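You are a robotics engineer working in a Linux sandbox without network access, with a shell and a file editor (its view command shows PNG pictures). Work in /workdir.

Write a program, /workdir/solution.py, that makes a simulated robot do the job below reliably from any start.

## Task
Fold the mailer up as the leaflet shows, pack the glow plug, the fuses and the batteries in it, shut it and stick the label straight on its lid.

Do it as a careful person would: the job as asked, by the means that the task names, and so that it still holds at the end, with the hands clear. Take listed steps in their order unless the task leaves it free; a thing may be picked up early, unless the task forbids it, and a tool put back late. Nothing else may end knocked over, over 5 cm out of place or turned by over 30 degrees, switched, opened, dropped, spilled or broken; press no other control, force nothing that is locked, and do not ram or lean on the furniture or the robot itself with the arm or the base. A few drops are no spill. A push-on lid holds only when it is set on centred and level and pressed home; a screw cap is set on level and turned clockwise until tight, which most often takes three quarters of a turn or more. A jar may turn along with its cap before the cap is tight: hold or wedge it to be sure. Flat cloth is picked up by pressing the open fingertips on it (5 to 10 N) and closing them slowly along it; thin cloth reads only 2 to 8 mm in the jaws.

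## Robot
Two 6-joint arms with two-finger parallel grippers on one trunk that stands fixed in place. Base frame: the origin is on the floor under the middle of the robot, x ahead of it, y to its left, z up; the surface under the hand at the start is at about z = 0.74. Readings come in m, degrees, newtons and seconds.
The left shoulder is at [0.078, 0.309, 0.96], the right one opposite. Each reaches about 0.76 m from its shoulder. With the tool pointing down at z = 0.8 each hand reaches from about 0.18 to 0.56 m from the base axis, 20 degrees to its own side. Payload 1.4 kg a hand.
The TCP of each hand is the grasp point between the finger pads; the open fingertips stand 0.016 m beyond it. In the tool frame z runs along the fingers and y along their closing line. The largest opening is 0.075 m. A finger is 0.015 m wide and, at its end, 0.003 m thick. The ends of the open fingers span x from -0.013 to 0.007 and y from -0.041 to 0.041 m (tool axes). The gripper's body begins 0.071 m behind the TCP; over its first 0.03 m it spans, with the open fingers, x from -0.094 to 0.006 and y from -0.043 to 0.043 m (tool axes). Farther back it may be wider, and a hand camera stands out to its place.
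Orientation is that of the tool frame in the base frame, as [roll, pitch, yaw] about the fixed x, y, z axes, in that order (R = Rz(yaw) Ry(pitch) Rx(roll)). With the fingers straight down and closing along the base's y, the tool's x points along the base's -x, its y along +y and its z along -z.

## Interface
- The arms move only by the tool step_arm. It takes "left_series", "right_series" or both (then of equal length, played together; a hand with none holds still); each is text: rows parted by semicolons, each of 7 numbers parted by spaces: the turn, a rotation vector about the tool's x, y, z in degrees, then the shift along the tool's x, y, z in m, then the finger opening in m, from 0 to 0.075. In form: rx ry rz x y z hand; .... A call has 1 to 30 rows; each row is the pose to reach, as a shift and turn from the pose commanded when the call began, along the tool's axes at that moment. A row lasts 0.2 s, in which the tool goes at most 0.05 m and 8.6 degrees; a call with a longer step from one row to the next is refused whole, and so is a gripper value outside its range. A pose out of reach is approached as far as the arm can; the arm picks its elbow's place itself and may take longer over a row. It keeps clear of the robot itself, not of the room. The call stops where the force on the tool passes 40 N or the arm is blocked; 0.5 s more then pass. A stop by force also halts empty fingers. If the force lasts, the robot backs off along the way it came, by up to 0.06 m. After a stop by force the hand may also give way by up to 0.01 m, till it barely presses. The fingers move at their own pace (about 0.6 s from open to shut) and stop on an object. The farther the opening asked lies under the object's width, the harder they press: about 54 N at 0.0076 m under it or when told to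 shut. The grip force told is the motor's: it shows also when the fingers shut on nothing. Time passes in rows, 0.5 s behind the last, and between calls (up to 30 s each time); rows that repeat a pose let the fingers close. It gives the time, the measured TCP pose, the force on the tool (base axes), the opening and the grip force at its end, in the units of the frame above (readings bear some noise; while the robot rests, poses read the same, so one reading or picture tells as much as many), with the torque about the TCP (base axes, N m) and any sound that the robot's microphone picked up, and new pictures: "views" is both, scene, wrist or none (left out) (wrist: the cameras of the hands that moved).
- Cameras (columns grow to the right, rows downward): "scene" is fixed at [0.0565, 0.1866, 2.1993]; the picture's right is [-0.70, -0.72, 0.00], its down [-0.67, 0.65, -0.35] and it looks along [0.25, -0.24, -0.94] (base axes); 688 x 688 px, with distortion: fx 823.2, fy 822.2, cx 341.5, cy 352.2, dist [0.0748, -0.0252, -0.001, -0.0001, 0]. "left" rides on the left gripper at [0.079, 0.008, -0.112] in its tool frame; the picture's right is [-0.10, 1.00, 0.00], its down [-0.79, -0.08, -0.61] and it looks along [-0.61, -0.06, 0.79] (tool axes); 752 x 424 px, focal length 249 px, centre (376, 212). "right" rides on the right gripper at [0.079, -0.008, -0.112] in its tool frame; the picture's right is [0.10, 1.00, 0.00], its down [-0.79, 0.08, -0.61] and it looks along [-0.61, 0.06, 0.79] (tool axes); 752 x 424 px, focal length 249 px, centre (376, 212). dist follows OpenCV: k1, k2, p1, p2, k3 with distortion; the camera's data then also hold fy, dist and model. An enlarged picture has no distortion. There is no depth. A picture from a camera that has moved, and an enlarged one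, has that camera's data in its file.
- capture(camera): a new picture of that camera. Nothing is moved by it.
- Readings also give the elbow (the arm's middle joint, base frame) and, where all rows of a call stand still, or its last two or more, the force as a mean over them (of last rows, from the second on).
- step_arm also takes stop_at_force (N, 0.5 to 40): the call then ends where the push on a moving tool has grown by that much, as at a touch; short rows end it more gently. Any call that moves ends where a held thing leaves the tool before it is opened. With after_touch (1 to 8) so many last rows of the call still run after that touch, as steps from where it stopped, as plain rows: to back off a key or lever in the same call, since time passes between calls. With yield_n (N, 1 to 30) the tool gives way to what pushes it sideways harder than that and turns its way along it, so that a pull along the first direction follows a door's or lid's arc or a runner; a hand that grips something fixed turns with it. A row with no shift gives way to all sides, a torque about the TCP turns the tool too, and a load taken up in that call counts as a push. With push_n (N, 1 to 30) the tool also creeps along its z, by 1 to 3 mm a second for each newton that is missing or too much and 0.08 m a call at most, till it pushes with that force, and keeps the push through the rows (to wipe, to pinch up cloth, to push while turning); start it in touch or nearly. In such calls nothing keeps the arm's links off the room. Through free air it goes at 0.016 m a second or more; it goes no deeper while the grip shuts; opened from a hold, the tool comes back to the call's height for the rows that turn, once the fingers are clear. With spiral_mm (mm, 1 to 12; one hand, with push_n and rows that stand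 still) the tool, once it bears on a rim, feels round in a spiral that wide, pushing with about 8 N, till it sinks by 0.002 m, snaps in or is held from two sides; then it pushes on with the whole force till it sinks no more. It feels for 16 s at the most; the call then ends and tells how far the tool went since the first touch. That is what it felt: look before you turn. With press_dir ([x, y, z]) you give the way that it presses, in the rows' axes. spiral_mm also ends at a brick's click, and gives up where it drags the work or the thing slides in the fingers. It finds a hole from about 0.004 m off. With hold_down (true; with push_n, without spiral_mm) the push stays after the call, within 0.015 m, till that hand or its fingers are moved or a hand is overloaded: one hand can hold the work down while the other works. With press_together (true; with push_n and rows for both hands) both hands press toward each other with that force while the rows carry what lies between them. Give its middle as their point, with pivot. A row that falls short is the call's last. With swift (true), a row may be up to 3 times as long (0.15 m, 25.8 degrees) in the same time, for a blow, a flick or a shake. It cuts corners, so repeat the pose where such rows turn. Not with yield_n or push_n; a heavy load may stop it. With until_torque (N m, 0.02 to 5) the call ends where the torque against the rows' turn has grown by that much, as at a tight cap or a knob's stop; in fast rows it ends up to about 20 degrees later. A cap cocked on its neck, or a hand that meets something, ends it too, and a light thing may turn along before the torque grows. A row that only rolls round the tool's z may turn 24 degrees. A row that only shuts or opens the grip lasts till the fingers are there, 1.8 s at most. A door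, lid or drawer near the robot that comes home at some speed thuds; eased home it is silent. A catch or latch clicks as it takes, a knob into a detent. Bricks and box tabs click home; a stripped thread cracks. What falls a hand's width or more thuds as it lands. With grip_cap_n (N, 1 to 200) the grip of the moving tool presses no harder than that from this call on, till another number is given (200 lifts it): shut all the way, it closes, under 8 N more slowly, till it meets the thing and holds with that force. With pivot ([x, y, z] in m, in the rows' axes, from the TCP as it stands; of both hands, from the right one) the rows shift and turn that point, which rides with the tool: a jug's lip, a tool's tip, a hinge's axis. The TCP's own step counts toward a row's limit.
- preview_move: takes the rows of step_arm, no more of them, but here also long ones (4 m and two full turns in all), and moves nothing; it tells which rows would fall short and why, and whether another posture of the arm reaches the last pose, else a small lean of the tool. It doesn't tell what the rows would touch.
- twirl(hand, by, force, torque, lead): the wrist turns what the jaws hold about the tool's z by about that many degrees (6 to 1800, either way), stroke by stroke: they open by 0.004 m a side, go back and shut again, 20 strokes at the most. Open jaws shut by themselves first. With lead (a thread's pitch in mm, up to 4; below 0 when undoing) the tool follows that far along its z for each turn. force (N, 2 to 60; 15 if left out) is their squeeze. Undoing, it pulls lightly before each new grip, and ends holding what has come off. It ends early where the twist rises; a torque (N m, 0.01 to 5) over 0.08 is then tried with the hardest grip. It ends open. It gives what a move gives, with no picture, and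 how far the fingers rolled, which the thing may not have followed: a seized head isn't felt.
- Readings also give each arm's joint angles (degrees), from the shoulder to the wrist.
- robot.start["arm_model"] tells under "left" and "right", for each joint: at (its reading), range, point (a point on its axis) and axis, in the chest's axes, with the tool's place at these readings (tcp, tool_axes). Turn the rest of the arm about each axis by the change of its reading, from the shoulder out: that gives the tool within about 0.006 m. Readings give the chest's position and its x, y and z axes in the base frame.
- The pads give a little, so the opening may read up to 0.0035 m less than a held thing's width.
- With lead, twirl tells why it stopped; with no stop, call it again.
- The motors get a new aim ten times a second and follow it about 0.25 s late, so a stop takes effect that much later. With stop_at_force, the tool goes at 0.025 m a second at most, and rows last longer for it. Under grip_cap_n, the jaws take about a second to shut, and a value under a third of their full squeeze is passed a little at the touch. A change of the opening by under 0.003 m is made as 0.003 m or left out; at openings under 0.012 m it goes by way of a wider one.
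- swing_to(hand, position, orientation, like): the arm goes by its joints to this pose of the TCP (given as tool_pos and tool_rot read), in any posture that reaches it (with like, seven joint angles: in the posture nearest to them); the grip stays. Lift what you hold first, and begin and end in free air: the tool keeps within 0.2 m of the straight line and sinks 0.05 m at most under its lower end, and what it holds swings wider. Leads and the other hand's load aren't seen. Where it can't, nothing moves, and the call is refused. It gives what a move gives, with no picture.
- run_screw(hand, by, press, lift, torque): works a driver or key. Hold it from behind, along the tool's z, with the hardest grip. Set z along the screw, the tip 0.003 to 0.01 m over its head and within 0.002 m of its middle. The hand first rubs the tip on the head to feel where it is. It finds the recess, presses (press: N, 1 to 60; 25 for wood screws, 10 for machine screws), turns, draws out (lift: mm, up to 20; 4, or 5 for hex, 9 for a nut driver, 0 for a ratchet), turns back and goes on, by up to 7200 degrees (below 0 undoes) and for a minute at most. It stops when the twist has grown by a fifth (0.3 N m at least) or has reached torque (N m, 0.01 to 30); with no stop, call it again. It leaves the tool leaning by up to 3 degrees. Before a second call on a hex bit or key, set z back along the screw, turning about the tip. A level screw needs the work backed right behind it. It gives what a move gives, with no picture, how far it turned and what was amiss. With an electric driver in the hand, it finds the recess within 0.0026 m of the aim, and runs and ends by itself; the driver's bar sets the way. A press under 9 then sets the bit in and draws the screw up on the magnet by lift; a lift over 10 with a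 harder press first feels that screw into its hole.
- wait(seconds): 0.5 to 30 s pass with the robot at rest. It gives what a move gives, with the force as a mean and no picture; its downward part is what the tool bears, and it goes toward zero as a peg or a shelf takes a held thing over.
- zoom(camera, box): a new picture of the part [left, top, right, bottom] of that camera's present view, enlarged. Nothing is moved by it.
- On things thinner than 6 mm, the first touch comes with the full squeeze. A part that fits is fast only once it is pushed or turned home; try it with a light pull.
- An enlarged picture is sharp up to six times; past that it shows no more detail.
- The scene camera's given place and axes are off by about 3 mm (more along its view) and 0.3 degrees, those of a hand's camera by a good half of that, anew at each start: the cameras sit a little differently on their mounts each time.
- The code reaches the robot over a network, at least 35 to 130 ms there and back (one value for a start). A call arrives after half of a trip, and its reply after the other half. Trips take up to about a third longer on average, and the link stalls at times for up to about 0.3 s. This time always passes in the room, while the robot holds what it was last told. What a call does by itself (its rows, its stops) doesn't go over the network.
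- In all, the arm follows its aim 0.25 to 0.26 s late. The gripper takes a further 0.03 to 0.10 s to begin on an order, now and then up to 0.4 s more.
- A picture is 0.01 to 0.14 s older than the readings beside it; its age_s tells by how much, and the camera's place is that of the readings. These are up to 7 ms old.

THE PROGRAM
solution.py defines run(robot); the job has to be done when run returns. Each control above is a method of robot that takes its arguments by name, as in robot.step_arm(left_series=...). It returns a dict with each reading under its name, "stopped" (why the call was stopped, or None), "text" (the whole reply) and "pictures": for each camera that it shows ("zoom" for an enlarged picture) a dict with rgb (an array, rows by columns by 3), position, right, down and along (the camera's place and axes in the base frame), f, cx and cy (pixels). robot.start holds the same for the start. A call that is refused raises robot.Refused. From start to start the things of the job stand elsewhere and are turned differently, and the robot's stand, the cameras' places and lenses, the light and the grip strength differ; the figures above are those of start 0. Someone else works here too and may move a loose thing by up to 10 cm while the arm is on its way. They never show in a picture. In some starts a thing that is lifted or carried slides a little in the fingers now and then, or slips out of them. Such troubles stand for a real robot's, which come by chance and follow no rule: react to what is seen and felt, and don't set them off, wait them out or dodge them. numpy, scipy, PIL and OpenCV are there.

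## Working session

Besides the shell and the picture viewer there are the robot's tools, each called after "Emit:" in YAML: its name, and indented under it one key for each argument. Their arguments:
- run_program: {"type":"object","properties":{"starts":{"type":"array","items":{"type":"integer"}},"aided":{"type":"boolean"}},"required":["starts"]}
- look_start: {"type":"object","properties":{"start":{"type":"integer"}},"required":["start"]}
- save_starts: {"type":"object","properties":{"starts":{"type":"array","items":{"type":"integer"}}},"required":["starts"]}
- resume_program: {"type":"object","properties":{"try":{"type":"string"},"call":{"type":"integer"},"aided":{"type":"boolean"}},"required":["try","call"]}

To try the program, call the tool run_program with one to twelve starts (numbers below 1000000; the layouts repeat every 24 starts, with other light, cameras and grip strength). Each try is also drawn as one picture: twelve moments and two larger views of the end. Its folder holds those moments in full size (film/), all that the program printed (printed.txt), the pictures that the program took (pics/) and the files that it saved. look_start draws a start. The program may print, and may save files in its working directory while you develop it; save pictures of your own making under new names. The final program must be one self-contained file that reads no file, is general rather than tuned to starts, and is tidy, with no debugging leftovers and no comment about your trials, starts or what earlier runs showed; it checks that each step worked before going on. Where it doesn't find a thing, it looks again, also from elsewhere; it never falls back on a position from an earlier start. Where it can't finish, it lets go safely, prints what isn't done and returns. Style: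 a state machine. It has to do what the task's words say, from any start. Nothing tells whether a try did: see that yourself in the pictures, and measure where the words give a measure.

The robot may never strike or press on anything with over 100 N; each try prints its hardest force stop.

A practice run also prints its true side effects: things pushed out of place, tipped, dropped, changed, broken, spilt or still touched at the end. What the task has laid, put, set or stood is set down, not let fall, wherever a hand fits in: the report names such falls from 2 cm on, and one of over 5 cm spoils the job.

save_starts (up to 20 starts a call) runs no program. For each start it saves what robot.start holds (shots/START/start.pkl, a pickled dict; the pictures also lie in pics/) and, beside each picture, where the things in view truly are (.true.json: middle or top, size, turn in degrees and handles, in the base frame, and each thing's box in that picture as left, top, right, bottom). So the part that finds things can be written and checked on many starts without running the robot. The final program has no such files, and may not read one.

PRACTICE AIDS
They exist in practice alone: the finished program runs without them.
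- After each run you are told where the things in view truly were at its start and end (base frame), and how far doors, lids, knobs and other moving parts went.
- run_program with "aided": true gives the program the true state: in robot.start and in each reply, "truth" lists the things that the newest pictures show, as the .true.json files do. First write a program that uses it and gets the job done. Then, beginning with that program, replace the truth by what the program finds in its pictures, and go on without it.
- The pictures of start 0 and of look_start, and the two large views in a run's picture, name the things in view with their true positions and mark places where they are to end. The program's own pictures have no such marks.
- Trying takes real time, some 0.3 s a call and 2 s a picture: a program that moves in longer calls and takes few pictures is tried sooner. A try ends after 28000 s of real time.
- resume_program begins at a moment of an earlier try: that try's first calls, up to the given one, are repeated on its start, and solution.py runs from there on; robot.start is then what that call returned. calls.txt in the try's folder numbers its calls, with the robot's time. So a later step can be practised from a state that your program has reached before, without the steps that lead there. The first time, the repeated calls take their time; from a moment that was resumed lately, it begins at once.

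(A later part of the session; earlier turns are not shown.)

```bash
cd /workdir; ls; wc -l src/* dev/*
```

```text
dev
pics
runs
shots
solution.py
src
start0
     119 src/00_geom.py
     252 src/10_arm.py
      99 src/20_model.py
     265 src/30_vision.py
     469 src/40_skills.py
     101 src/60_job.py
    5525 dev/a.png
      17 dev/an3.py
      14 dev/an4.py
      38 dev/an6.py
    4651 dev/b.png
       2 dev/b.sh
    1778 dev/cal.pkl
      21 dev/chk.py
      30 dev/dry.py
      11 dev/e1.py
      15 dev/e2.py
      22 dev/e3.py
      10 dev/e4.py
      27 dev/e5.py
      24 dev/e6.py
      56 dev/e7.py
      55 dev/e8.py
      12 dev/k.py
       3 dev/lg.sh
       2 dev/lga.sh
     130 dev/lib.py
   14268 dev/m0.png
   13955 dev/m1.png
   14161 dev/m2.png
   14939 dev/m3.png
      12 dev/mk.py
      10 dev/mont.py
      23 dev/off.py
     136 dev/over.py
      14 dev/rect.py
      10 dev/rmap.py
      16 dev/sheet.py
       8 dev/t1.py
       9 dev/t10.py
      15 dev/t11.py
      15 dev/t12.py
      19 dev/t13.py
      18 dev/t2.py
      34 dev/t3.py
      12 dev/t4.py
       9 dev/t5.py
      10 dev/t6.py
       8 dev/t7.py
       7 dev/t8.py
      11 dev/t9.py
     123 dev/vis.py
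      11 dev/vt.py
      30 dev/x1.py
      28 dev/x2.py
      14 dev/x3.py
      22 dev/x4.py
       8 dev/x5.py
   71703 total
```

```bash
cd /workdir; cat src/00_geom.py src/10_arm.py
```

```text
"""Folds a roll-end mailer, packs three cartons in it, shuts it and labels it.

Lengths are in millimetres, angles in degrees and forces in newtons; heights count from the table top.
The mailer's frame has its origin under the middle of the base, +y towards the lid and +x to the right.
A hand's pose is that of the middle of its fingertips, with the tool's axes.
"""
import re

import cv2
import numpy as np
from scipy.ndimage import map_coordinates
from scipy.spatial.transform import Rotation

TABLE_Z = 740.0
UP = np.array([0.0, 0.0, 1.0])
HANDS = ('left', 'right')


class Trouble(Exception):
    """A step did not go as it should."""


# ---------------------------------------------------------------- geometry

def sin(a):
    return np.sin(np.radians(a))


def cos(a):
    return np.cos(np.radians(a))


def wrap(a, period=360):
    return (a + period / 2) % period - period / 2


def unit(v):
    return np.asarray(v, float) / np.linalg.norm(v)


def heading(a):
    return np.array([cos(a), sin(a), 0.0])


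def bearing(v):
    return np.degrees(np.arctan2(v[1], v[0]))


def turn(v):
    """Rotation matrix of a rotation vector."""
    return cv2.Rodrigues(np.radians(np.asarray(v, float)))[0]


def turn_of(R):
    return np.degrees(Rotation.from_matrix(R).as_rotvec())


def pose(p=(0, 0, 0), R=None):
    T = np.eye(4)
    T[:3, 3] = p
    if R is not None:
        T[:3, :3] = R
    return T


def flat_pose(x, y, yaw):
    return pose([x, y, 0], turn(UP * yaw))


def inv(T):
    return pose(-T[:3, :3].T @ T[:3, 3], T[:3, :3].T)


def apply(T, X):
    return np.asarray(X, float) @ T[:3, :3].T + T[:3, 3]


def shifted(T, v):
    return pose(T[:3, 3] + v, T[:3, :3])


def blend(A, B, t):
    return pose(A[:3, 3] + (B[:3, 3] - A[:3, 3]) * t, A[:3, :3] @ turn(turn_of(A[:3, :3].T @ B[:3, :3]) * t))


def gap(A, B):
    """Distance and angle between two poses."""
    return np.linalg.norm(A[:3, 3] - B[:3, 3]), np.linalg.norm(turn_of(A[:3, :3].T @ B[:3, :3]))


def rigid(axes):
    u, _, v = np.linalg.svd(np.array(axes, float).T)
    return u @ v


def attitude(camera, *leans):
    """Fingers down and the camera at a bearing; then the hand's top leans, by (bearing, angle) in turn."""
    R = np.column_stack([heading(camera), heading(camera - 90), -UP])
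    for towards, angle in leans:
        R = turn(heading(towards + 90) * angle) @ R
    return R


def rectangle(x0, x1, y0, y1):
    return np.array([(x0, y0), (x1, y0), (x1, y1), (x0, y1)], float)


def outside(outline, X):
    """How far points lie outside a convex, anticlockwise outline (negative: inside)."""
    edge = np.roll(outline, -1, 0) - outline
    normal = np.c_[edge[:, 1], -edge[:, 0]] / np.linalg.norm(edge, axis=1)[:, None]
    return (X[..., :2] @ normal.T - (outline * normal).sum(1)).max(-1)


def slope(f, x, h=0.05):
    """Jacobian by differences."""
    y = f(x)
    return np.array([(f(x + h * e) - y) / h for e in np.eye(len(x))]).T


# ---------------------------------------------------------------- arms

JOINTS = [0, 1, 3, 4, 5, 6]
TIP = pose([1, 0, 16])                                            # the fingertips, seen from the TCP
SERVO_GIVE = np.degrees(1 / np.array([80, 80, 80, 13, 13, 10.0]))   # degrees per N m
GEAR_GIVE = np.array([0.08, 0.065, 0.065, 0.2, 0.2, 0.2])         # the part that the readings miss
FRICTION = np.array([0.45, 1.1, 0.85, 0.65, 0.65, 0.65])          # how far a joint trails its command
SAG = np.array([0, -0.14, -0.03, 0, 0, 0])
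NO_FORCE = np.zeros(3)


def finger_points(opening=0.0):
    """Points on the two fingers, in the hand's frame."""
    points = []
    for z in np.arange(0, -72, -1.5):
        back = np.interp(z, [-71, -51, 0], [-96, -56, -6])
        thick = np.interp(z, [-76, -26, -16, 0], [25, 8, 6, 3])
        points += [(x, s * (opening / 2 + t), z) for x in np.linspace(back, 6, 5) for t in (0, thick) for s in (1, -1)]
    return np.array(points)


SHUT_FINGERS = finger_points()
HAND_POINTS = np.vstack([
    SHUT_FINGERS[::7],
    [(x, y, z) for x in np.linspace(-95, 5, 8) for y in np.linspace(-46, 46, 7) for z in (-87, -106)],      # body
    [(30 * cos(a) - 45, 30 * sin(a), -z) for a in range(0, 360, 45) for z in range(120, 241, 20)],         # motor
    [(x, y, z) for x in range(0, 101, 20) for y in (-22, 0, 22) for z in (-124, -150)]])                   # camera


def standing(R, x, y, z=0.0, opening=0.0):
    """The pose in which the lowest point of the fingers is at height z."""
    return pose([x, y, z - (finger_points(opening)[:20] @ R[2]).min()], R)


class Arm:
    """Kinematics of one arm, what it was last told, and where it truly is."""

    def __init__(self, name, start):
        model = start['arm_model'][name]
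        chest = np.array(start['chest position']) * 1000 - UP * TABLE_Z
        self.name = name
        self.side = 1 if name == 'left' else -1
        self.zero = np.array(model['at'])[JOINTS]
        self.low, self.high = np.array(model['range'])[JOINTS].T
        self.points = np.array(model['point'])[JOINTS] * 1000 + chest
        self.axes = np.array([unit(a) for a in np.array(model['axis'])[JOINTS]])
        self.end = pose(np.array(model['tcp']) * 1000 + chest, rigid(model['tool_axes'])) @ TIP
        self.offset = np.zeros(6)       # true joint angles less their readings
        self.trim = np.zeros(6)         # added to the command to take out what is left of the friction
        self.sense = np.zeros(6)        # the way each joint last moved
        self.force = NO_FORCE
        self.read(start)
        self.opening = self.width
        self.resign()

    def read(self, reply):
        R = Rotation.from_euler('xyz', reply[self.name + '_tool_rot'], degrees=True).as_matrix()
        self.reading = pose(np.array(reply[self.name + '_tool_pos']) * 1000 - UP * TABLE_Z, R) @ TIP
        self.angles = self.solve(self.reading, np.array(reply[self.name + '_joint angles'])[JOINTS])[0]
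        self.width = reply[self.name + '_gripper_width'] * 1000
        self.felt = np.array(reply[self.name + '_contact_force'])

    def resign(self):
        """After a stop the robot holds the pose that it reads."""
        self.command, self.force, self.trim = self.reading, NO_FORCE, np.zeros(6)
        self.aim = self.angles + self.offset

    def forward(self, q, jacobian=False):
        T, points, axes = np.eye(4), [], []
        for point, axis, angle in zip(self.points, self.axes, q - self.zero):
            points.append(apply(T, point))
            axes.append(T[:3, :3] @ axis)
            R = turn(axis * angle)
            T = T @ pose(point - R @ point, R)
        T = T @ self.end
        if not jacobian:
            return T
        return T, np.vstack([np.radians(np.cross(axes, T[:3, 3] - points).T), np.transpose(axes)])

    def solve(self, T, q):
        """Joint angles for a pose, from a guess, and by how much they miss it."""
        weight = np.array([1, 1, 1, 3, 3, 3.0])
        for _ in range(40):
            F, J = self.forward(q, True)
            error = np.r_[T[:3, 3] - F[:3, 3], turn_of(T[:3, :3] @ F[:3, :3].T)] * weight
            if np.abs(error).max() < 0.02:
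                break
            J = J * weight[:, None]
            step = J.T @ np.linalg.solve(J @ J.T + 0.03 * np.eye(6), error)
            last, q = q, np.clip(q + step * min(1, 25 / np.abs(step).max()), self.low, self.high)
            if np.abs(q - last).max() < 1e-3:
                break
        return q, np.linalg.norm(error)

    def posture(self, T):
        """Joint angles for a pose anywhere, or None if it is out of reach."""
        swing = bearing(T[:3, 3] - self.points[0])
        roll = wrap(swing + 180 - bearing(T[:3, 0]))
        q, miss = self.solve(T, np.array([-self.side * swing, 45, 75, 50, 90, -self.side * np.clip(roll, -110, 110)]))
        return q if miss < 1 and (q > self.low + 2).all() and (q < self.high - 2).all() else None

    def torques(self, q, force):
        return np.degrees(self.forward(q, True)[1][:3].T @ force) / 1000

    def true_pose(self, offset=None):
        offset = self.offset if offset is None else offset
        return self.forward(self.angles + offset - GEAR_GIVE * self.torques(self.angles, self.force))

    def order(self, q, force):
        """The pose to command so that the joints come to q while the fingertips push with this force."""
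        self.sense = np.clip(self.sense + (q - self.aim) / 0.05, -1, 1)
        self.trim = self.trim * np.exp(-np.abs(q - self.aim).max() / 20)
        self.aim, self.force = q, force
        lead = FRICTION * self.sense + SAG + self.trim + (SERVO_GIVE + GEAR_GIVE) * self.torques(q, force)
        return self.forward(np.clip(q - self.offset + lead, self.low, self.high))


class Path:
    """Rows of one hand: joint angles, the force to push with and the opening."""

    def __init__(self, arm):
        self.arm, self.rows = arm, []
        self.q, self.force, self.opening = arm.aim, arm.force, arm.opening

    @property
    def pose(self):
        return self.arm.forward(self.q)

    def add(self, q, force):
        self.q, self.force = q, force
        self.rows.append((q, force, self.opening))

    def to(self, T, force=NO_FORCE, step=30, rows=1):
        """In a straight line."""
        A, before = self.pose, self.force
        distance, angle = gap(A, T)
        n = int(max(rows, np.ceil(distance / step), np.ceil(angle / 7)))
        for t in np.arange(1, n + 1) / n:
            q, miss = self.arm.solve(blend(A, T, t), self.q)
            if miss > 12:
                raise Trouble('the %s hand cannot reach its place' % self.arm.name)
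            self.add(q, before + (force - before) * t)
        return self

    def by(self, v, **options):
        return self.to(shifted(self.pose, v), **options)

    def swing(self, T):
        """By the joints, through free air."""
        start, goal = self.q, self.arm.posture(T)
        if goal is None:
            raise Trouble('the %s hand cannot reach its place' % self.arm.name)
        distance, angle = gap(self.pose, T)
        n = int(max(1, np.ceil(distance / 38), np.ceil(angle / 7), np.ceil(np.abs(goal - start).max() / 9)))
        for t in np.arange(1, n + 1) / n:
            self.add(start + (goal - start) * t, NO_FORCE)
        return self

    def grip(self, opening):
        self.opening = opening
        return self

    def dwell(self, rows=1):
        for _ in range(rows):
            self.add(self.q, self.force)
        return self


class Rig:
    """The robot: plays paths and takes pictures."""

    def __init__(self, robot):
        self.robot = robot
        self.arms = {name: Arm(name, robot.start) for name in HANDS}
        self.clicks = 0

    def take(self, reply):
        for arm in self.arms.values():
            if arm.name + '_tool_pos' in reply:
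                arm.read(reply)
        self.clicks += str(reply.get('heard')).count('click')
        return reply

    def play(self, *paths, loaded=False, **options):
        """Plays the paths together. Raises Trouble if the robot stops on the way or, when loaded, loses its load."""
        n = max(len(p.rows) for p in paths)
        arms = [p.dwell(n - len(p.rows)).arm for p in paths]
        rows = [[(p.arm.order(*p.rows[i][:2]), p.rows[i][2]) for p in paths] for i in range(n)]
        while rows:
            rows = self.short_steps(arms, rows)
            chunk = rows[:30]
            series = {arm.name + '_series': '; '.join(self.row_text(arm, *row[k]) for row in chunk)
                      for k, arm in enumerate(arms)}
            stopped = self.take(self.robot.step_arm(**series, **options))['stopped']
            if stopped and 'left the tool' in stopped and not loaded:
                rows = rows[int(re.search(r'\d+', stopped).group()):] or rows[-1:]
                for arm in arms:
                    arm.command = arm.reading
                continue
            for arm, (T, opening) in zip(arms, chunk[-1]):
                arm.command, arm.opening = T, opening
            if stopped:
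                for arm in arms:
                    arm.resign()
                raise Trouble(stopped)
            rows = rows[30:]

    @staticmethod
    def short_steps(arms, rows):
        """The same rows, with more between those that lie too far apart."""
        steps, last = [], [arm.command for arm in arms]
        for row in rows:
            parts = max(int(max(d / 44, a / 8)) + 1 for d, a in map(gap, last, [T for T, _ in row]))
            for t in np.arange(1, parts + 1) / parts:
                steps.append([(blend(A, B, t), opening) for A, (B, opening) in zip(last, row)])
            last = [T for T, _ in row]
        return steps

    @staticmethod
    def row_text(arm, T, opening):
        D = TIP @ inv(arm.command) @ T @ inv(TIP)
        return ' '.join('%.5f' % v for v in np.r_[turn_of(D[:3, :3]), D[:3, 3] / 1000, opening / 1000])

    def swing_to(self, arm, T):
        """Moves a hand to a pose by the robot's own means, which also tells what it is commanded to."""
        tool = T @ inv(TIP)
        self.take(self.robot.swing_to(
            hand=arm.name, position=((tool[:3, 3] + UP * TABLE_Z) / 1000).tolist(),
            orientation=Rotation.from_matrix(tool[:3, :3]).as_euler('xyz', degrees=True).tolist(),
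            like=np.insert(arm.posture(T), 2, 0).tolist()))
        arm.resign()
        arm.command = T

    def settle(self, arm, T, within=1.5, tries=3):
        """Brings a free hand that is near a pose onto it."""
        for _ in range(tries):
            if gap(arm.true_pose(), T)[0] <= within:
                break
            goal = arm.solve(T, arm.aim)[0]
            lag = arm.aim - (arm.angles + arm.offset)
            arm.trim = np.clip(arm.trim + 0.8 * lag, -1.5, 1.5)
            path = Path(arm)
            path.add(goal, NO_FORCE)
            self.play(path)

    def wait(self, seconds):
        self.take(self.robot.wait(seconds=seconds))

    def picture(self, camera):
        return Picture(self.take(self.robot.capture(camera=camera))['pictures'][camera], camera)
```

```bash
cd /workdir; cat src/20_model.py src/30_vision.py
```

```text
# ---------------------------------------------------------------- the mailer's shape

HALF = 1.4      # half the thickness of the card


def quarter(x, y, r, first):
    return [(x + r * cos(a), y + r * sin(a)) for a in first + np.linspace(0, 90, 5)]


def cut_pattern():
    """For each panel: its parent, a point on its crease, the way away from the crease, and its outline."""
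    flap = [(-77.7, 224.3), (77.7, 224.3)] + quarter(55.7, 255, 22, 0) + quarter(-55.7, 255, 22, 90)
    ear = [(90, 60), (138.5, 60), (142.5, 64), (142.5, 97), (118, 111), (90, 113)]
    wing = [(82, 117), (95, 120.3), (105, 127.3), (115, 139), (131.5, 163.5), (131.5, 201), (82, 218)]
    inner = [(158, -54), (214.7, -51), (214.7, 51), (158, 54)]
    panels = {'base': (None, (0, 0), (0, 1), rectangle(-93.2, 93.2, -56.6, 56.6)),
              'front': ('base', (0, -56.6), (0, -1), rectangle(-90, 90, -114.8, -56.6)),
              'back': ('base', (0, 56.6), (0, 1), rectangle(-90, 90, 56.6, 114.8)),
              'lid': ('back', (0, 114.8), (0, 1), rectangle(-82, 82, 114.8, 224.3)),
              'flap': ('lid', (0, 224.3), (0, 1), flap)}
    for s, side in ((1, 'right '), (-1, 'left ')):
        def mirrored(outline, t=1):
            return (np.array(outline) * (s, t))[::s * t]
        panels[side + 'front ear'] = ('front', (s * 90, 0), (s, 0), mirrored(ear, -1))
        panels[side + 'back ear'] = ('back', (s * 90, 0), (s, 0), mirrored(ear))
        panels[side + 'outer'] = ('base', (s * 93.2, 0), (s, 0), mirrored(rectangle(93.2, 151.2, -58.2, 58.2)))
        panels[side + 'top'] = (side + 'outer', (s * 151.2, 0), (s, 0), mirrored(rectangle(151.2, 158, -55, 55)))
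        panels[side + 'inner'] = (side + 'top', (s * 158, 0), (s, 0), mirrored(inner))
        panels[side + 'wing'] = ('lid', (s * 82, 0), (s, 0), mirrored(wing))
    return ({n: p[0] for n, p in panels.items()}, {n: np.r_[p[1], 0.0] for n, p in panels.items()},
            {n: np.r_[p[2], 0.0] for n, p in panels.items()}, {n: np.array(p[3], float) for n, p in panels.items()})


PARENT, CREASE, AWAY, OUTLINE = cut_pattern()
PANELS = list(PARENT)
SLOTS = [rectangle(x - 2.2, x + 2.2, y - 12, y + 12) for x in (-86.2, 86.2) for y in (-30, 30)]


def panel_frames(angles):
    """Where each panel's flat coordinates lie in the mailer's frame at these crease angles."""
    frames = {'base': pose(UP * HALF)}
    for name in PANELS[1:]:
        away = AWAY[name]
        R = turn(np.array([away[1], -away[0], 0]) * angles[name])
        frames[name] = frames[PARENT[name]] @ pose(CREASE[name] - R @ CREASE[name], R)
    return frames


def edge_samples(spacing=4):
    """Points along all cut edges and creases: panel number, place, tangent, outward normal, is a crease."""
    samples = []
    loops = [(name, OUTLINE[name], 1) for name in PANELS] + [('base', slot, -1) for slot in SLOTS]
    for name, outline, sign in loops:
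        joined = [other for other in PANELS if PARENT[other] == name or PARENT[name] == other]
        for a, b in zip(outline, np.roll(outline, -1, 0)):
            along = unit(b - a)
            out = sign * np.array([along[1], -along[0]])
            n = max(1, int(np.linalg.norm(b - a) / spacing))
            for p in a + np.outer((np.arange(n) + 0.5) / n, b - a):
                notch = name == 'front' and abs(p[0]) < 12 and p[1] < -114
                tab = name.endswith('inner') and abs(p[0]) > 214 and 18 < abs(p[1]) < 42
                beyond = [other for other in joined if outside(OUTLINE[other], p + out / 2) < 0]
                if not notch and beyond in ([], [PARENT[name]]):
                    samples.append([PANELS.index(name), *(p + out * 3 * tab), 0, *along, 0, *out, 0, len(beyond)])
    samples = np.array(samples)
    return samples[:, 0].astype(int), samples[:, 1:4], samples[:, 4:7], samples[:, 7:10], samples[:, 10] > 0


EDGE_PANEL, EDGE_POINT, EDGE_TANGENT, EDGE_OUT, EDGE_IS_CREASE = edge_samples()


def card_met(frames, eye, X, skip=None):
    """For rays from the eye through points X: how far along (1 at X) each first meets card, and which panel."""
    depth, which = np.full(len(X), np.inf), np.full(len(X), -1)
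    for i, name in enumerate(PANELS):
        back = inv(frames[name])
        origin = apply(back, eye)
        rays = apply(back, X) - origin
        t = (np.sign(origin[2]) * HALF - origin[2]) / np.where(abs(rays[:, 2]) < 1e-9, 1e-9, rays[:, 2])
        spot = origin + t[:, None] * rays
        met = (t > 0) & (t < depth) & (outside(OUTLINE[name], spot) < 0)
        if name == 'base':
            met &= outside(SLOTS[-1], abs(spot)) > 0
        if skip is not None:
            met &= skip != i
        depth[met], which[met] = t[met], i
    return depth, which



def card_distance(angles, X):
    """How near points in the mailer's frame come to the card."""
    nearest = np.inf
    for name, F in panel_frames(angles).items():
        Y = apply(inv(F), X)
        Y = Y[abs(Y[:, 2]) < 40]
        nearest = min(nearest, np.hypot(np.maximum(outside(OUTLINE[name], Y), 0), Y[:, 2]).min(initial=40))
    return nearest

# ---------------------------------------------------------------- pictures

class Picture:
    """One picture with its camera's data, and the colour measures that tell card from the rest."""

    def __init__(self, data, camera):
        self.camera = camera
        self.rgb = np.asarray(data['rgb'])
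        self.size = np.array(self.rgb.shape[1::-1])
        self.focal = np.array([data['f'], data.get('fy', data['f'])])
        self.centre = np.array([data['cx'], data['cy']]) - 0.5
        self.distortion = data.get('dist')
        self.pose = pose(np.array(data['position']) * 1000 - UP * TABLE_Z,
                         rigid([data['right'], data['down'], data['along']]))
        self.log = np.log(cv2.GaussianBlur(self.rgb.astype(np.float32), (0, 0), 0.8) + 10)
        self.light = self.log.mean(2)
        self.warmth = self.log[..., 0] - self.log[..., 2]
        counts, edges = np.histogram(self.warmth[self.light > 4.2], np.arange(-0.4, 0.4, 0.02))
        self.card_warmth = edges[counts.argmax()] + 0.25
        self.dark = 3.8 if camera == 'scene' else np.median(self.light[300:380, 320:430]) + 0.35

    def pixels(self, X, C):
        """Where points appear to a camera whose pose, in the points' frame, is C."""
        Y = (X - C[:3, 3]) @ C[:3, :3]
        x = Y[..., :2] / np.maximum(Y[..., 2:], 1)
        if self.distortion is not None:
            k1, k2, p1, p2, k3 = self.distortion
            r, a, b = np.minimum((x * x).sum(-1, keepdims=True), 1), x[..., :1], x[..., 1:]
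            x = x * (1 + k1 * r + k2 * r ** 2 + k3 * r ** 3) + np.concatenate(
                [2 * p1 * a * b + p2 * (r + 2 * a * a), p1 * (r + 2 * b * b) + 2 * p2 * a * b], -1)
        return x * self.focal + self.centre

    def is_card(self):
        green = (self.log[..., 0] - self.log[..., 1]) / np.maximum(self.warmth, 0.01)
        return (self.warmth > self.card_warmth) & (self.warmth < self.card_warmth + 0.75) & (green < 0.6) & (self.light > 3.8)

    def shows(self, U, border=3):
        return ((U > border) & (U < self.size - 1 - border)).all(-1)

    @staticmethod
    def sample(layer, U):
        return map_coordinates(layer, [U[..., 1], U[..., 0]], order=1, mode='nearest')


def edge_places(angles, chosen, faces):
    """Edge samples in the mailer's frame, on the given faces of the card, and their panels' axes."""
    frames = panel_frames(angles)
    F = np.array([frames[name] for name in PANELS])[EDGE_PANEL[chosen]]
    local = EDGE_POINT[chosen] + np.outer(faces, UP * HALF)
    return np.einsum('nij,nj->ni', F[:, :3, :3], local) + F[:, :3, 3], F[:, :3, :3]


def edges_in_view(picture, C, angles):
    """The edge samples a camera sees: number, face, pixel, outward normal, and whether no card lies behind."""
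    eye, frames = C[:3, 3], panel_frames(angles)
    X, R = edge_places(angles, slice(None), np.zeros(len(EDGE_PANEL)))
    distance = np.linalg.norm(eye - X, axis=1)
    facing = ((eye - X) * R[:, :, 2]).sum(1) / distance
    faces = np.sign(facing)
    X = X + faces[:, None] * HALF * R[:, :, 2]
    U = picture.pixels(X, C)
    along = picture.pixels(X + np.einsum('nij,nj->ni', R, EDGE_TANGENT), C) - U
    out = picture.pixels(X + np.einsum('nij,nj->ni', R, EDGE_OUT), C) - U
    length = np.linalg.norm(along, axis=1) + 1e-9
    N = np.c_[along[:, 1], -along[:, 0]] / length[:, None]
    N *= np.sign((N * out).sum(1))[:, None]
    folded = np.array([abs(angles.get(name, 0)) > 35 for name in PANELS])[EDGE_PANEL]
    seen = np.flatnonzero(((X - eye) @ C[:3, 2] > 25) & picture.shows(U) & (abs(facing) > 0.08)
                          & (length * distance > 0.25 * picture.focal[0]) & (folded | ~EDGE_IS_CREASE))
    seen = seen[(1 - card_met(frames, eye, X[seen], EDGE_PANEL[seen])[0]) * distance[seen] < 1.5]
    beyond = X[seen] + (N[seen] @ C[:3, :2].T) * (3.5 + distance[seen, None] / picture.focal[0])
    return seen, faces[seen], U[seen], N[seen], card_met(frames, eye, beyond)[1] < 0


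def edge_candidates(picture, U, N, rim, reach):
    """Along each normal: where edges lie, how strong they are, and whether a hand hides the place."""
    s = np.arange(-reach - 1.5, reach + 1.6, 0.5)
    line = U[:, None] + s[None, :, None] * N[:, None]
    warmth, light = picture.sample(picture.warmth, line), picture.sample(picture.light, line)
    card = (warmth > picture.card_warmth) & (light > 3.4)
    rim_step = (warmth[:, :-4] - warmth[:, 4:]) * card[:, :-4]
    inner_step = 2 * abs(light[:, :-4] - light[:, 4:]) * card[:, :-4]
    step = np.where(rim[:, None], rim_step, inner_step)
    before, middle, after = step[:, :-2], step[:, 1:-1], step[:, 2:]
    peak = (middle >= before) & (middle > after) & (middle > 0.12)
    place = s[3:-3] + 0.25 * (before - after) / np.minimum(before - 2 * middle + after, -1e-6)
    hidden = ((light < picture.dark) & ~card)[:, abs(s) < 4].any(1)
    return np.where(peak, place, 0), peak * np.minimum(middle / 0.25, 1), hidden


class View:
    """A picture and the pose that its camera is thought to have in the mailer's frame."""

    def __init__(self, picture, C):
        self.picture, self.C = picture, C
        self.pivot = np.zeros(3) if picture.camera == 'scene' else C[:3, 3] + 150 * C[:3, 2]

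    def nudged(self, x):
        R = turn(x[3:6])
        return pose(self.pivot + R @ (self.C[:3, 3] - self.pivot) + x[:3], R @ self.C[:3, :3])

    def nudge_to(self, C):
        D = C @ inv(self.C)
        return np.r_[apply(D, self.pivot) - self.pivot, turn_of(D[:3, :3])]


class EdgeFit:
    """Fits the cameras' poses in the mailer's frame, and the loose creases' angles, to the edges in pictures."""

    def __init__(self, views, spread, angles, loose, nudges, reaches):
        self.views, self.first_angles, self.loose, self.n = views, angles, list(loose), len(spread)
        self.x = np.r_[nudges, np.zeros(len(loose))]
        self.prior = np.diag(np.r_[np.zeros(self.n), [1 / loose[name] ** 2 for name in self.loose]])
        self.prior[:self.n, :self.n] = np.linalg.inv(spread)
        for reach in reaches:
            self.improve(reach)
        self.angles = self.angles_at(self.x[self.n:])
        self.merit = self.matched - self.missed - self.x @ self.prior @ self.x

    def angles_at(self, changes):
        return {**self.first_angles, **{name: self.first_angles[name] + c for name, c in zip(self.loose, changes)}}

    def evidence(self, number, reach):
        """For the edges in one view: their Jacobian, which are rims, and what the picture has near them."""
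        view, columns = self.views[number], np.r_[6 * number:6 * number + 6, self.n:len(self.x)]
        x = self.x[columns]
        edges = edges_in_view(view.picture, view.nudged(x), self.angles_at(x[6:]))
        seen, faces, U, N, rim = [part[edges[-1] | (reach <= 12)] for part in edges]

        def offsets(x):
            X = edge_places(self.angles_at(x[6:]), seen, faces)[0]
            return ((view.picture.pixels(X, view.nudged(x)) - U) * N).sum(1)

        J = np.zeros((len(seen), len(self.x)))
        J[:, columns] = slope(offsets, x)
        return (J, rim, *edge_candidates(view.picture, U, N, rim, reach), U, np.full(len(U), number))

    def improve(self, reach):
        parts = zip(*[self.evidence(number, reach) for number in range(len(self.views))])
        J, rim, place, strength, hidden, U, number = map(np.concatenate, parts)
        change, each = np.zeros(len(self.x)), np.arange(len(J))
        for scale in reach * np.array([0.7, 0.5, 0.4, 0.3, 0.3]):
            score = strength / (1 + ((place - (J @ change)[:, None]) / scale) ** 2) ** 2
            best = score.argmax(1)
            weight = score[each, best] * np.where(rim, 1, 0.5) / (4 * scale ** 2 + 1)
            H = J.T @ (J * weight[:, None]) + self.prior
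            change = np.linalg.solve(H, J.T @ (weight * place[each, best]) - self.prior @ self.x)
        self.x = self.x + change
        self.covariance = np.linalg.inv(H)
        good = (strength[each, best] > 0) & (abs(place[each, best] - J @ change) < 1.5)
        self.matched, self.missed = int(good.sum()), int((~good & ~hidden & rim).sum())
        self.marks = U, good, rim, hidden, number


# ---------------------------------------------------------------- what is known

UNSURE = 10     # a crease's doubt from which on any angle is tried for it


class Tracker:
    """A Kalman filter on the arms' joint offsets, the cameras' mounts and the mailer's place; and its creases."""

    OFFSETS = {'left': slice(0, 6), 'right': slice(9, 15)}
    MOUNTS = {'left': slice(6, 9), 'right': slice(15, 18)}
    SCENE, PLACE = slice(18, 24), slice(24, 27)
    UNMODELLED = np.array([1.0, 1.0, 1.0, 0.25, 0.25, 0.25])

    def __init__(self, rig):
        self.rig = rig
        self.x = np.zeros(27)
        arm = [1.2, 1.2, 1.5, 2.0, 2.0, 2.0, 1.0, 1.0, 1.0]
        self.P = np.diag(arm + arm + [3, 3, 5, 0.3, 0.3, 0.3] + [100, 100, 30]) ** 2
        self.angles = {name: 0.0 for name in PANELS[1:]}
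        self.doubt = {name: 0.0 for name in PANELS[1:]}
        self.postures = {name: arm.angles for name, arm in rig.arms.items()}

    @property
    def M(self):
        return flat_pose(*self.x[self.PLACE])

    def place(self, x, y, yaw, shift=10, twist=3):
        """The mailer is now about here."""
        self.x[self.PLACE] = x, y, yaw
        self.P[self.PLACE, :] = self.P[:, self.PLACE] = 0
        self.disturb(shift, twist)

    def disturb(self, shift, twist):
        self.P[self.PLACE, self.PLACE] += np.diag([shift, shift, twist]) ** 2

    def camera(self, picture, x=None):
        """The true pose of the camera that has just taken this picture."""
        x = self.x if x is None else x
        if picture.camera == 'scene':
            error = x[self.SCENE]
            return picture.pose @ pose(error[:3], turn(error[3:]))
        arm = self.rig.arms[picture.camera]
        mount = inv(arm.forward(arm.angles)) @ picture.pose
        return arm.true_pose(x[self.OFFSETS[arm.name]]) @ mount @ pose(x[self.MOUNTS[arm.name]])

    def search(self, picture, middle, span, twist):
        """The place (x, y, yaw) within these bounds at which the mailer's shape covers the most card."""
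        C = self.camera(picture)
        frames = panel_frames(self.angles)
        X, R = edge_places(self.angles, slice(None, None, 5), np.zeros(len(EDGE_PANEL[::5])))
        out = np.einsum('nij,nj->ni', R, EDGE_OUT[::5])
        bare = card_met(frames, apply(inv(self.M), C[:3, 3]), X + 12 * out)[1] < 0
        points = np.vstack([X - 12 * out, (X + 12 * out)[bare]])
        weights = np.r_[np.ones(len(X)), -np.ones(bare.sum())]
        card = np.where(picture.is_card(), 1, -0.4).astype(np.float32)

        def best(middle, span, twist, step):
            blur = 0.4 * step * picture.focal[0] / np.linalg.norm(C[:3, 3] - [*middle[:2], 0])
            layer = cv2.copyMakeBorder(cv2.GaussianBlur(card, (0, 0), blur), 1, 1, 1, 1, cv2.BORDER_CONSTANT, 0)
            steps = np.arange(-span, span + 1, step)
            places = np.array([(middle[0] + x, middle[1] + y, 0) for x in steps for y in steps])
            found = []
            for yaw in middle[2] + np.arange(-twist, twist + 1, step / 2):
                U = picture.pixels(places[:, None] + points @ turn(UP * yaw).T, C)
                U = np.clip(U + 1.5, 0, picture.size + 1).astype(int)
                scores = layer[U[..., 1], U[..., 0]] @ weights
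                found.append((scores.max(), *places[scores.argmax(), :2], yaw))
            return sorted(found, reverse=True)

        return max(best(rough[1:], 18, 9, 6)[0] for rough in best(middle, span, twist, 20)[:5])[1:]

    def expect(self, angles, doubt):
        """These creases have been bent, to about these angles."""
        self.angles.update(angles)
        self.doubt.update({name: max(doubt, self.doubt[name]) for name in angles})

    def observe(self, *pictures):
        """Fits the mailer to pictures just taken, and tells whether it was there."""
        for name in [picture.camera for picture in pictures if picture.camera in HANDS]:
            now, joints = self.rig.arms[name].angles, self.OFFSETS[name]
            moved, self.postures[name] = abs(now - self.postures[name]), now
            self.P[joints, joints] += np.diag(np.minimum(0.1 + 0.012 * moved + 0.008 * moved.max(), 0.9) ** 2)

        def relative(picture, x):
            return inv(flat_pose(*x[self.PLACE])) @ self.camera(picture, x)

        views = [View(picture, relative(picture, self.x)) for picture in pictures]
        J = slope(lambda x: np.concatenate([view.nudge_to(relative(view.picture, x)) for view in views]), self.x)
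        spread = J @ self.P @ J.T + np.diag(np.tile(self.UNMODELLED, len(views)) ** 2)
        loose = {name: doubt for name, doubt in self.doubt.items() if doubt > 1.5}
        fit = max((EdgeFit(views, spread, self.angles, loose, np.zeros(len(J)), reaches + [8, 5, 3, 3])
                   for reaches in ([12], [40, 30, 20, 12])), key=lambda f: f.merit)
        for name in [name for name in loose if loose[name] >= UNSURE]:
            for angle in np.arange(0, 111, 10):
                if abs(angle - fit.angles[name]) > 5:
                    other = EdgeFit(views, spread, {**fit.angles, name: angle}, loose, fit.x[:fit.n], [8, 8, 5, 3, 3])
                    fit = other if other.merit > fit.merit + 8 else fit
        self.last_fit = fit
        if fit.matched < 50 or fit.missed > 0.6 * fit.matched:
            return False
        gain = self.P @ J.T @ np.linalg.inv(spread)
        self.x = self.x + gain @ fit.x[:fit.n]
        self.P = self.P - gain @ (spread - fit.covariance[:fit.n, :fit.n]) @ gain.T
        self.angles.update(fit.angles)
        for name, variance in zip(loose, fit.covariance.diagonal()[fit.n:]):
            self.doubt[name] = min(loose[name], 3 * variance ** 0.5 + 0.2 * loose[name])
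        for name, arm in self.rig.arms.items():
            change = self.x[self.OFFSETS[name]] - arm.offset
            arm.offset, arm.aim = arm.offset + change, arm.aim + change
        return True
```

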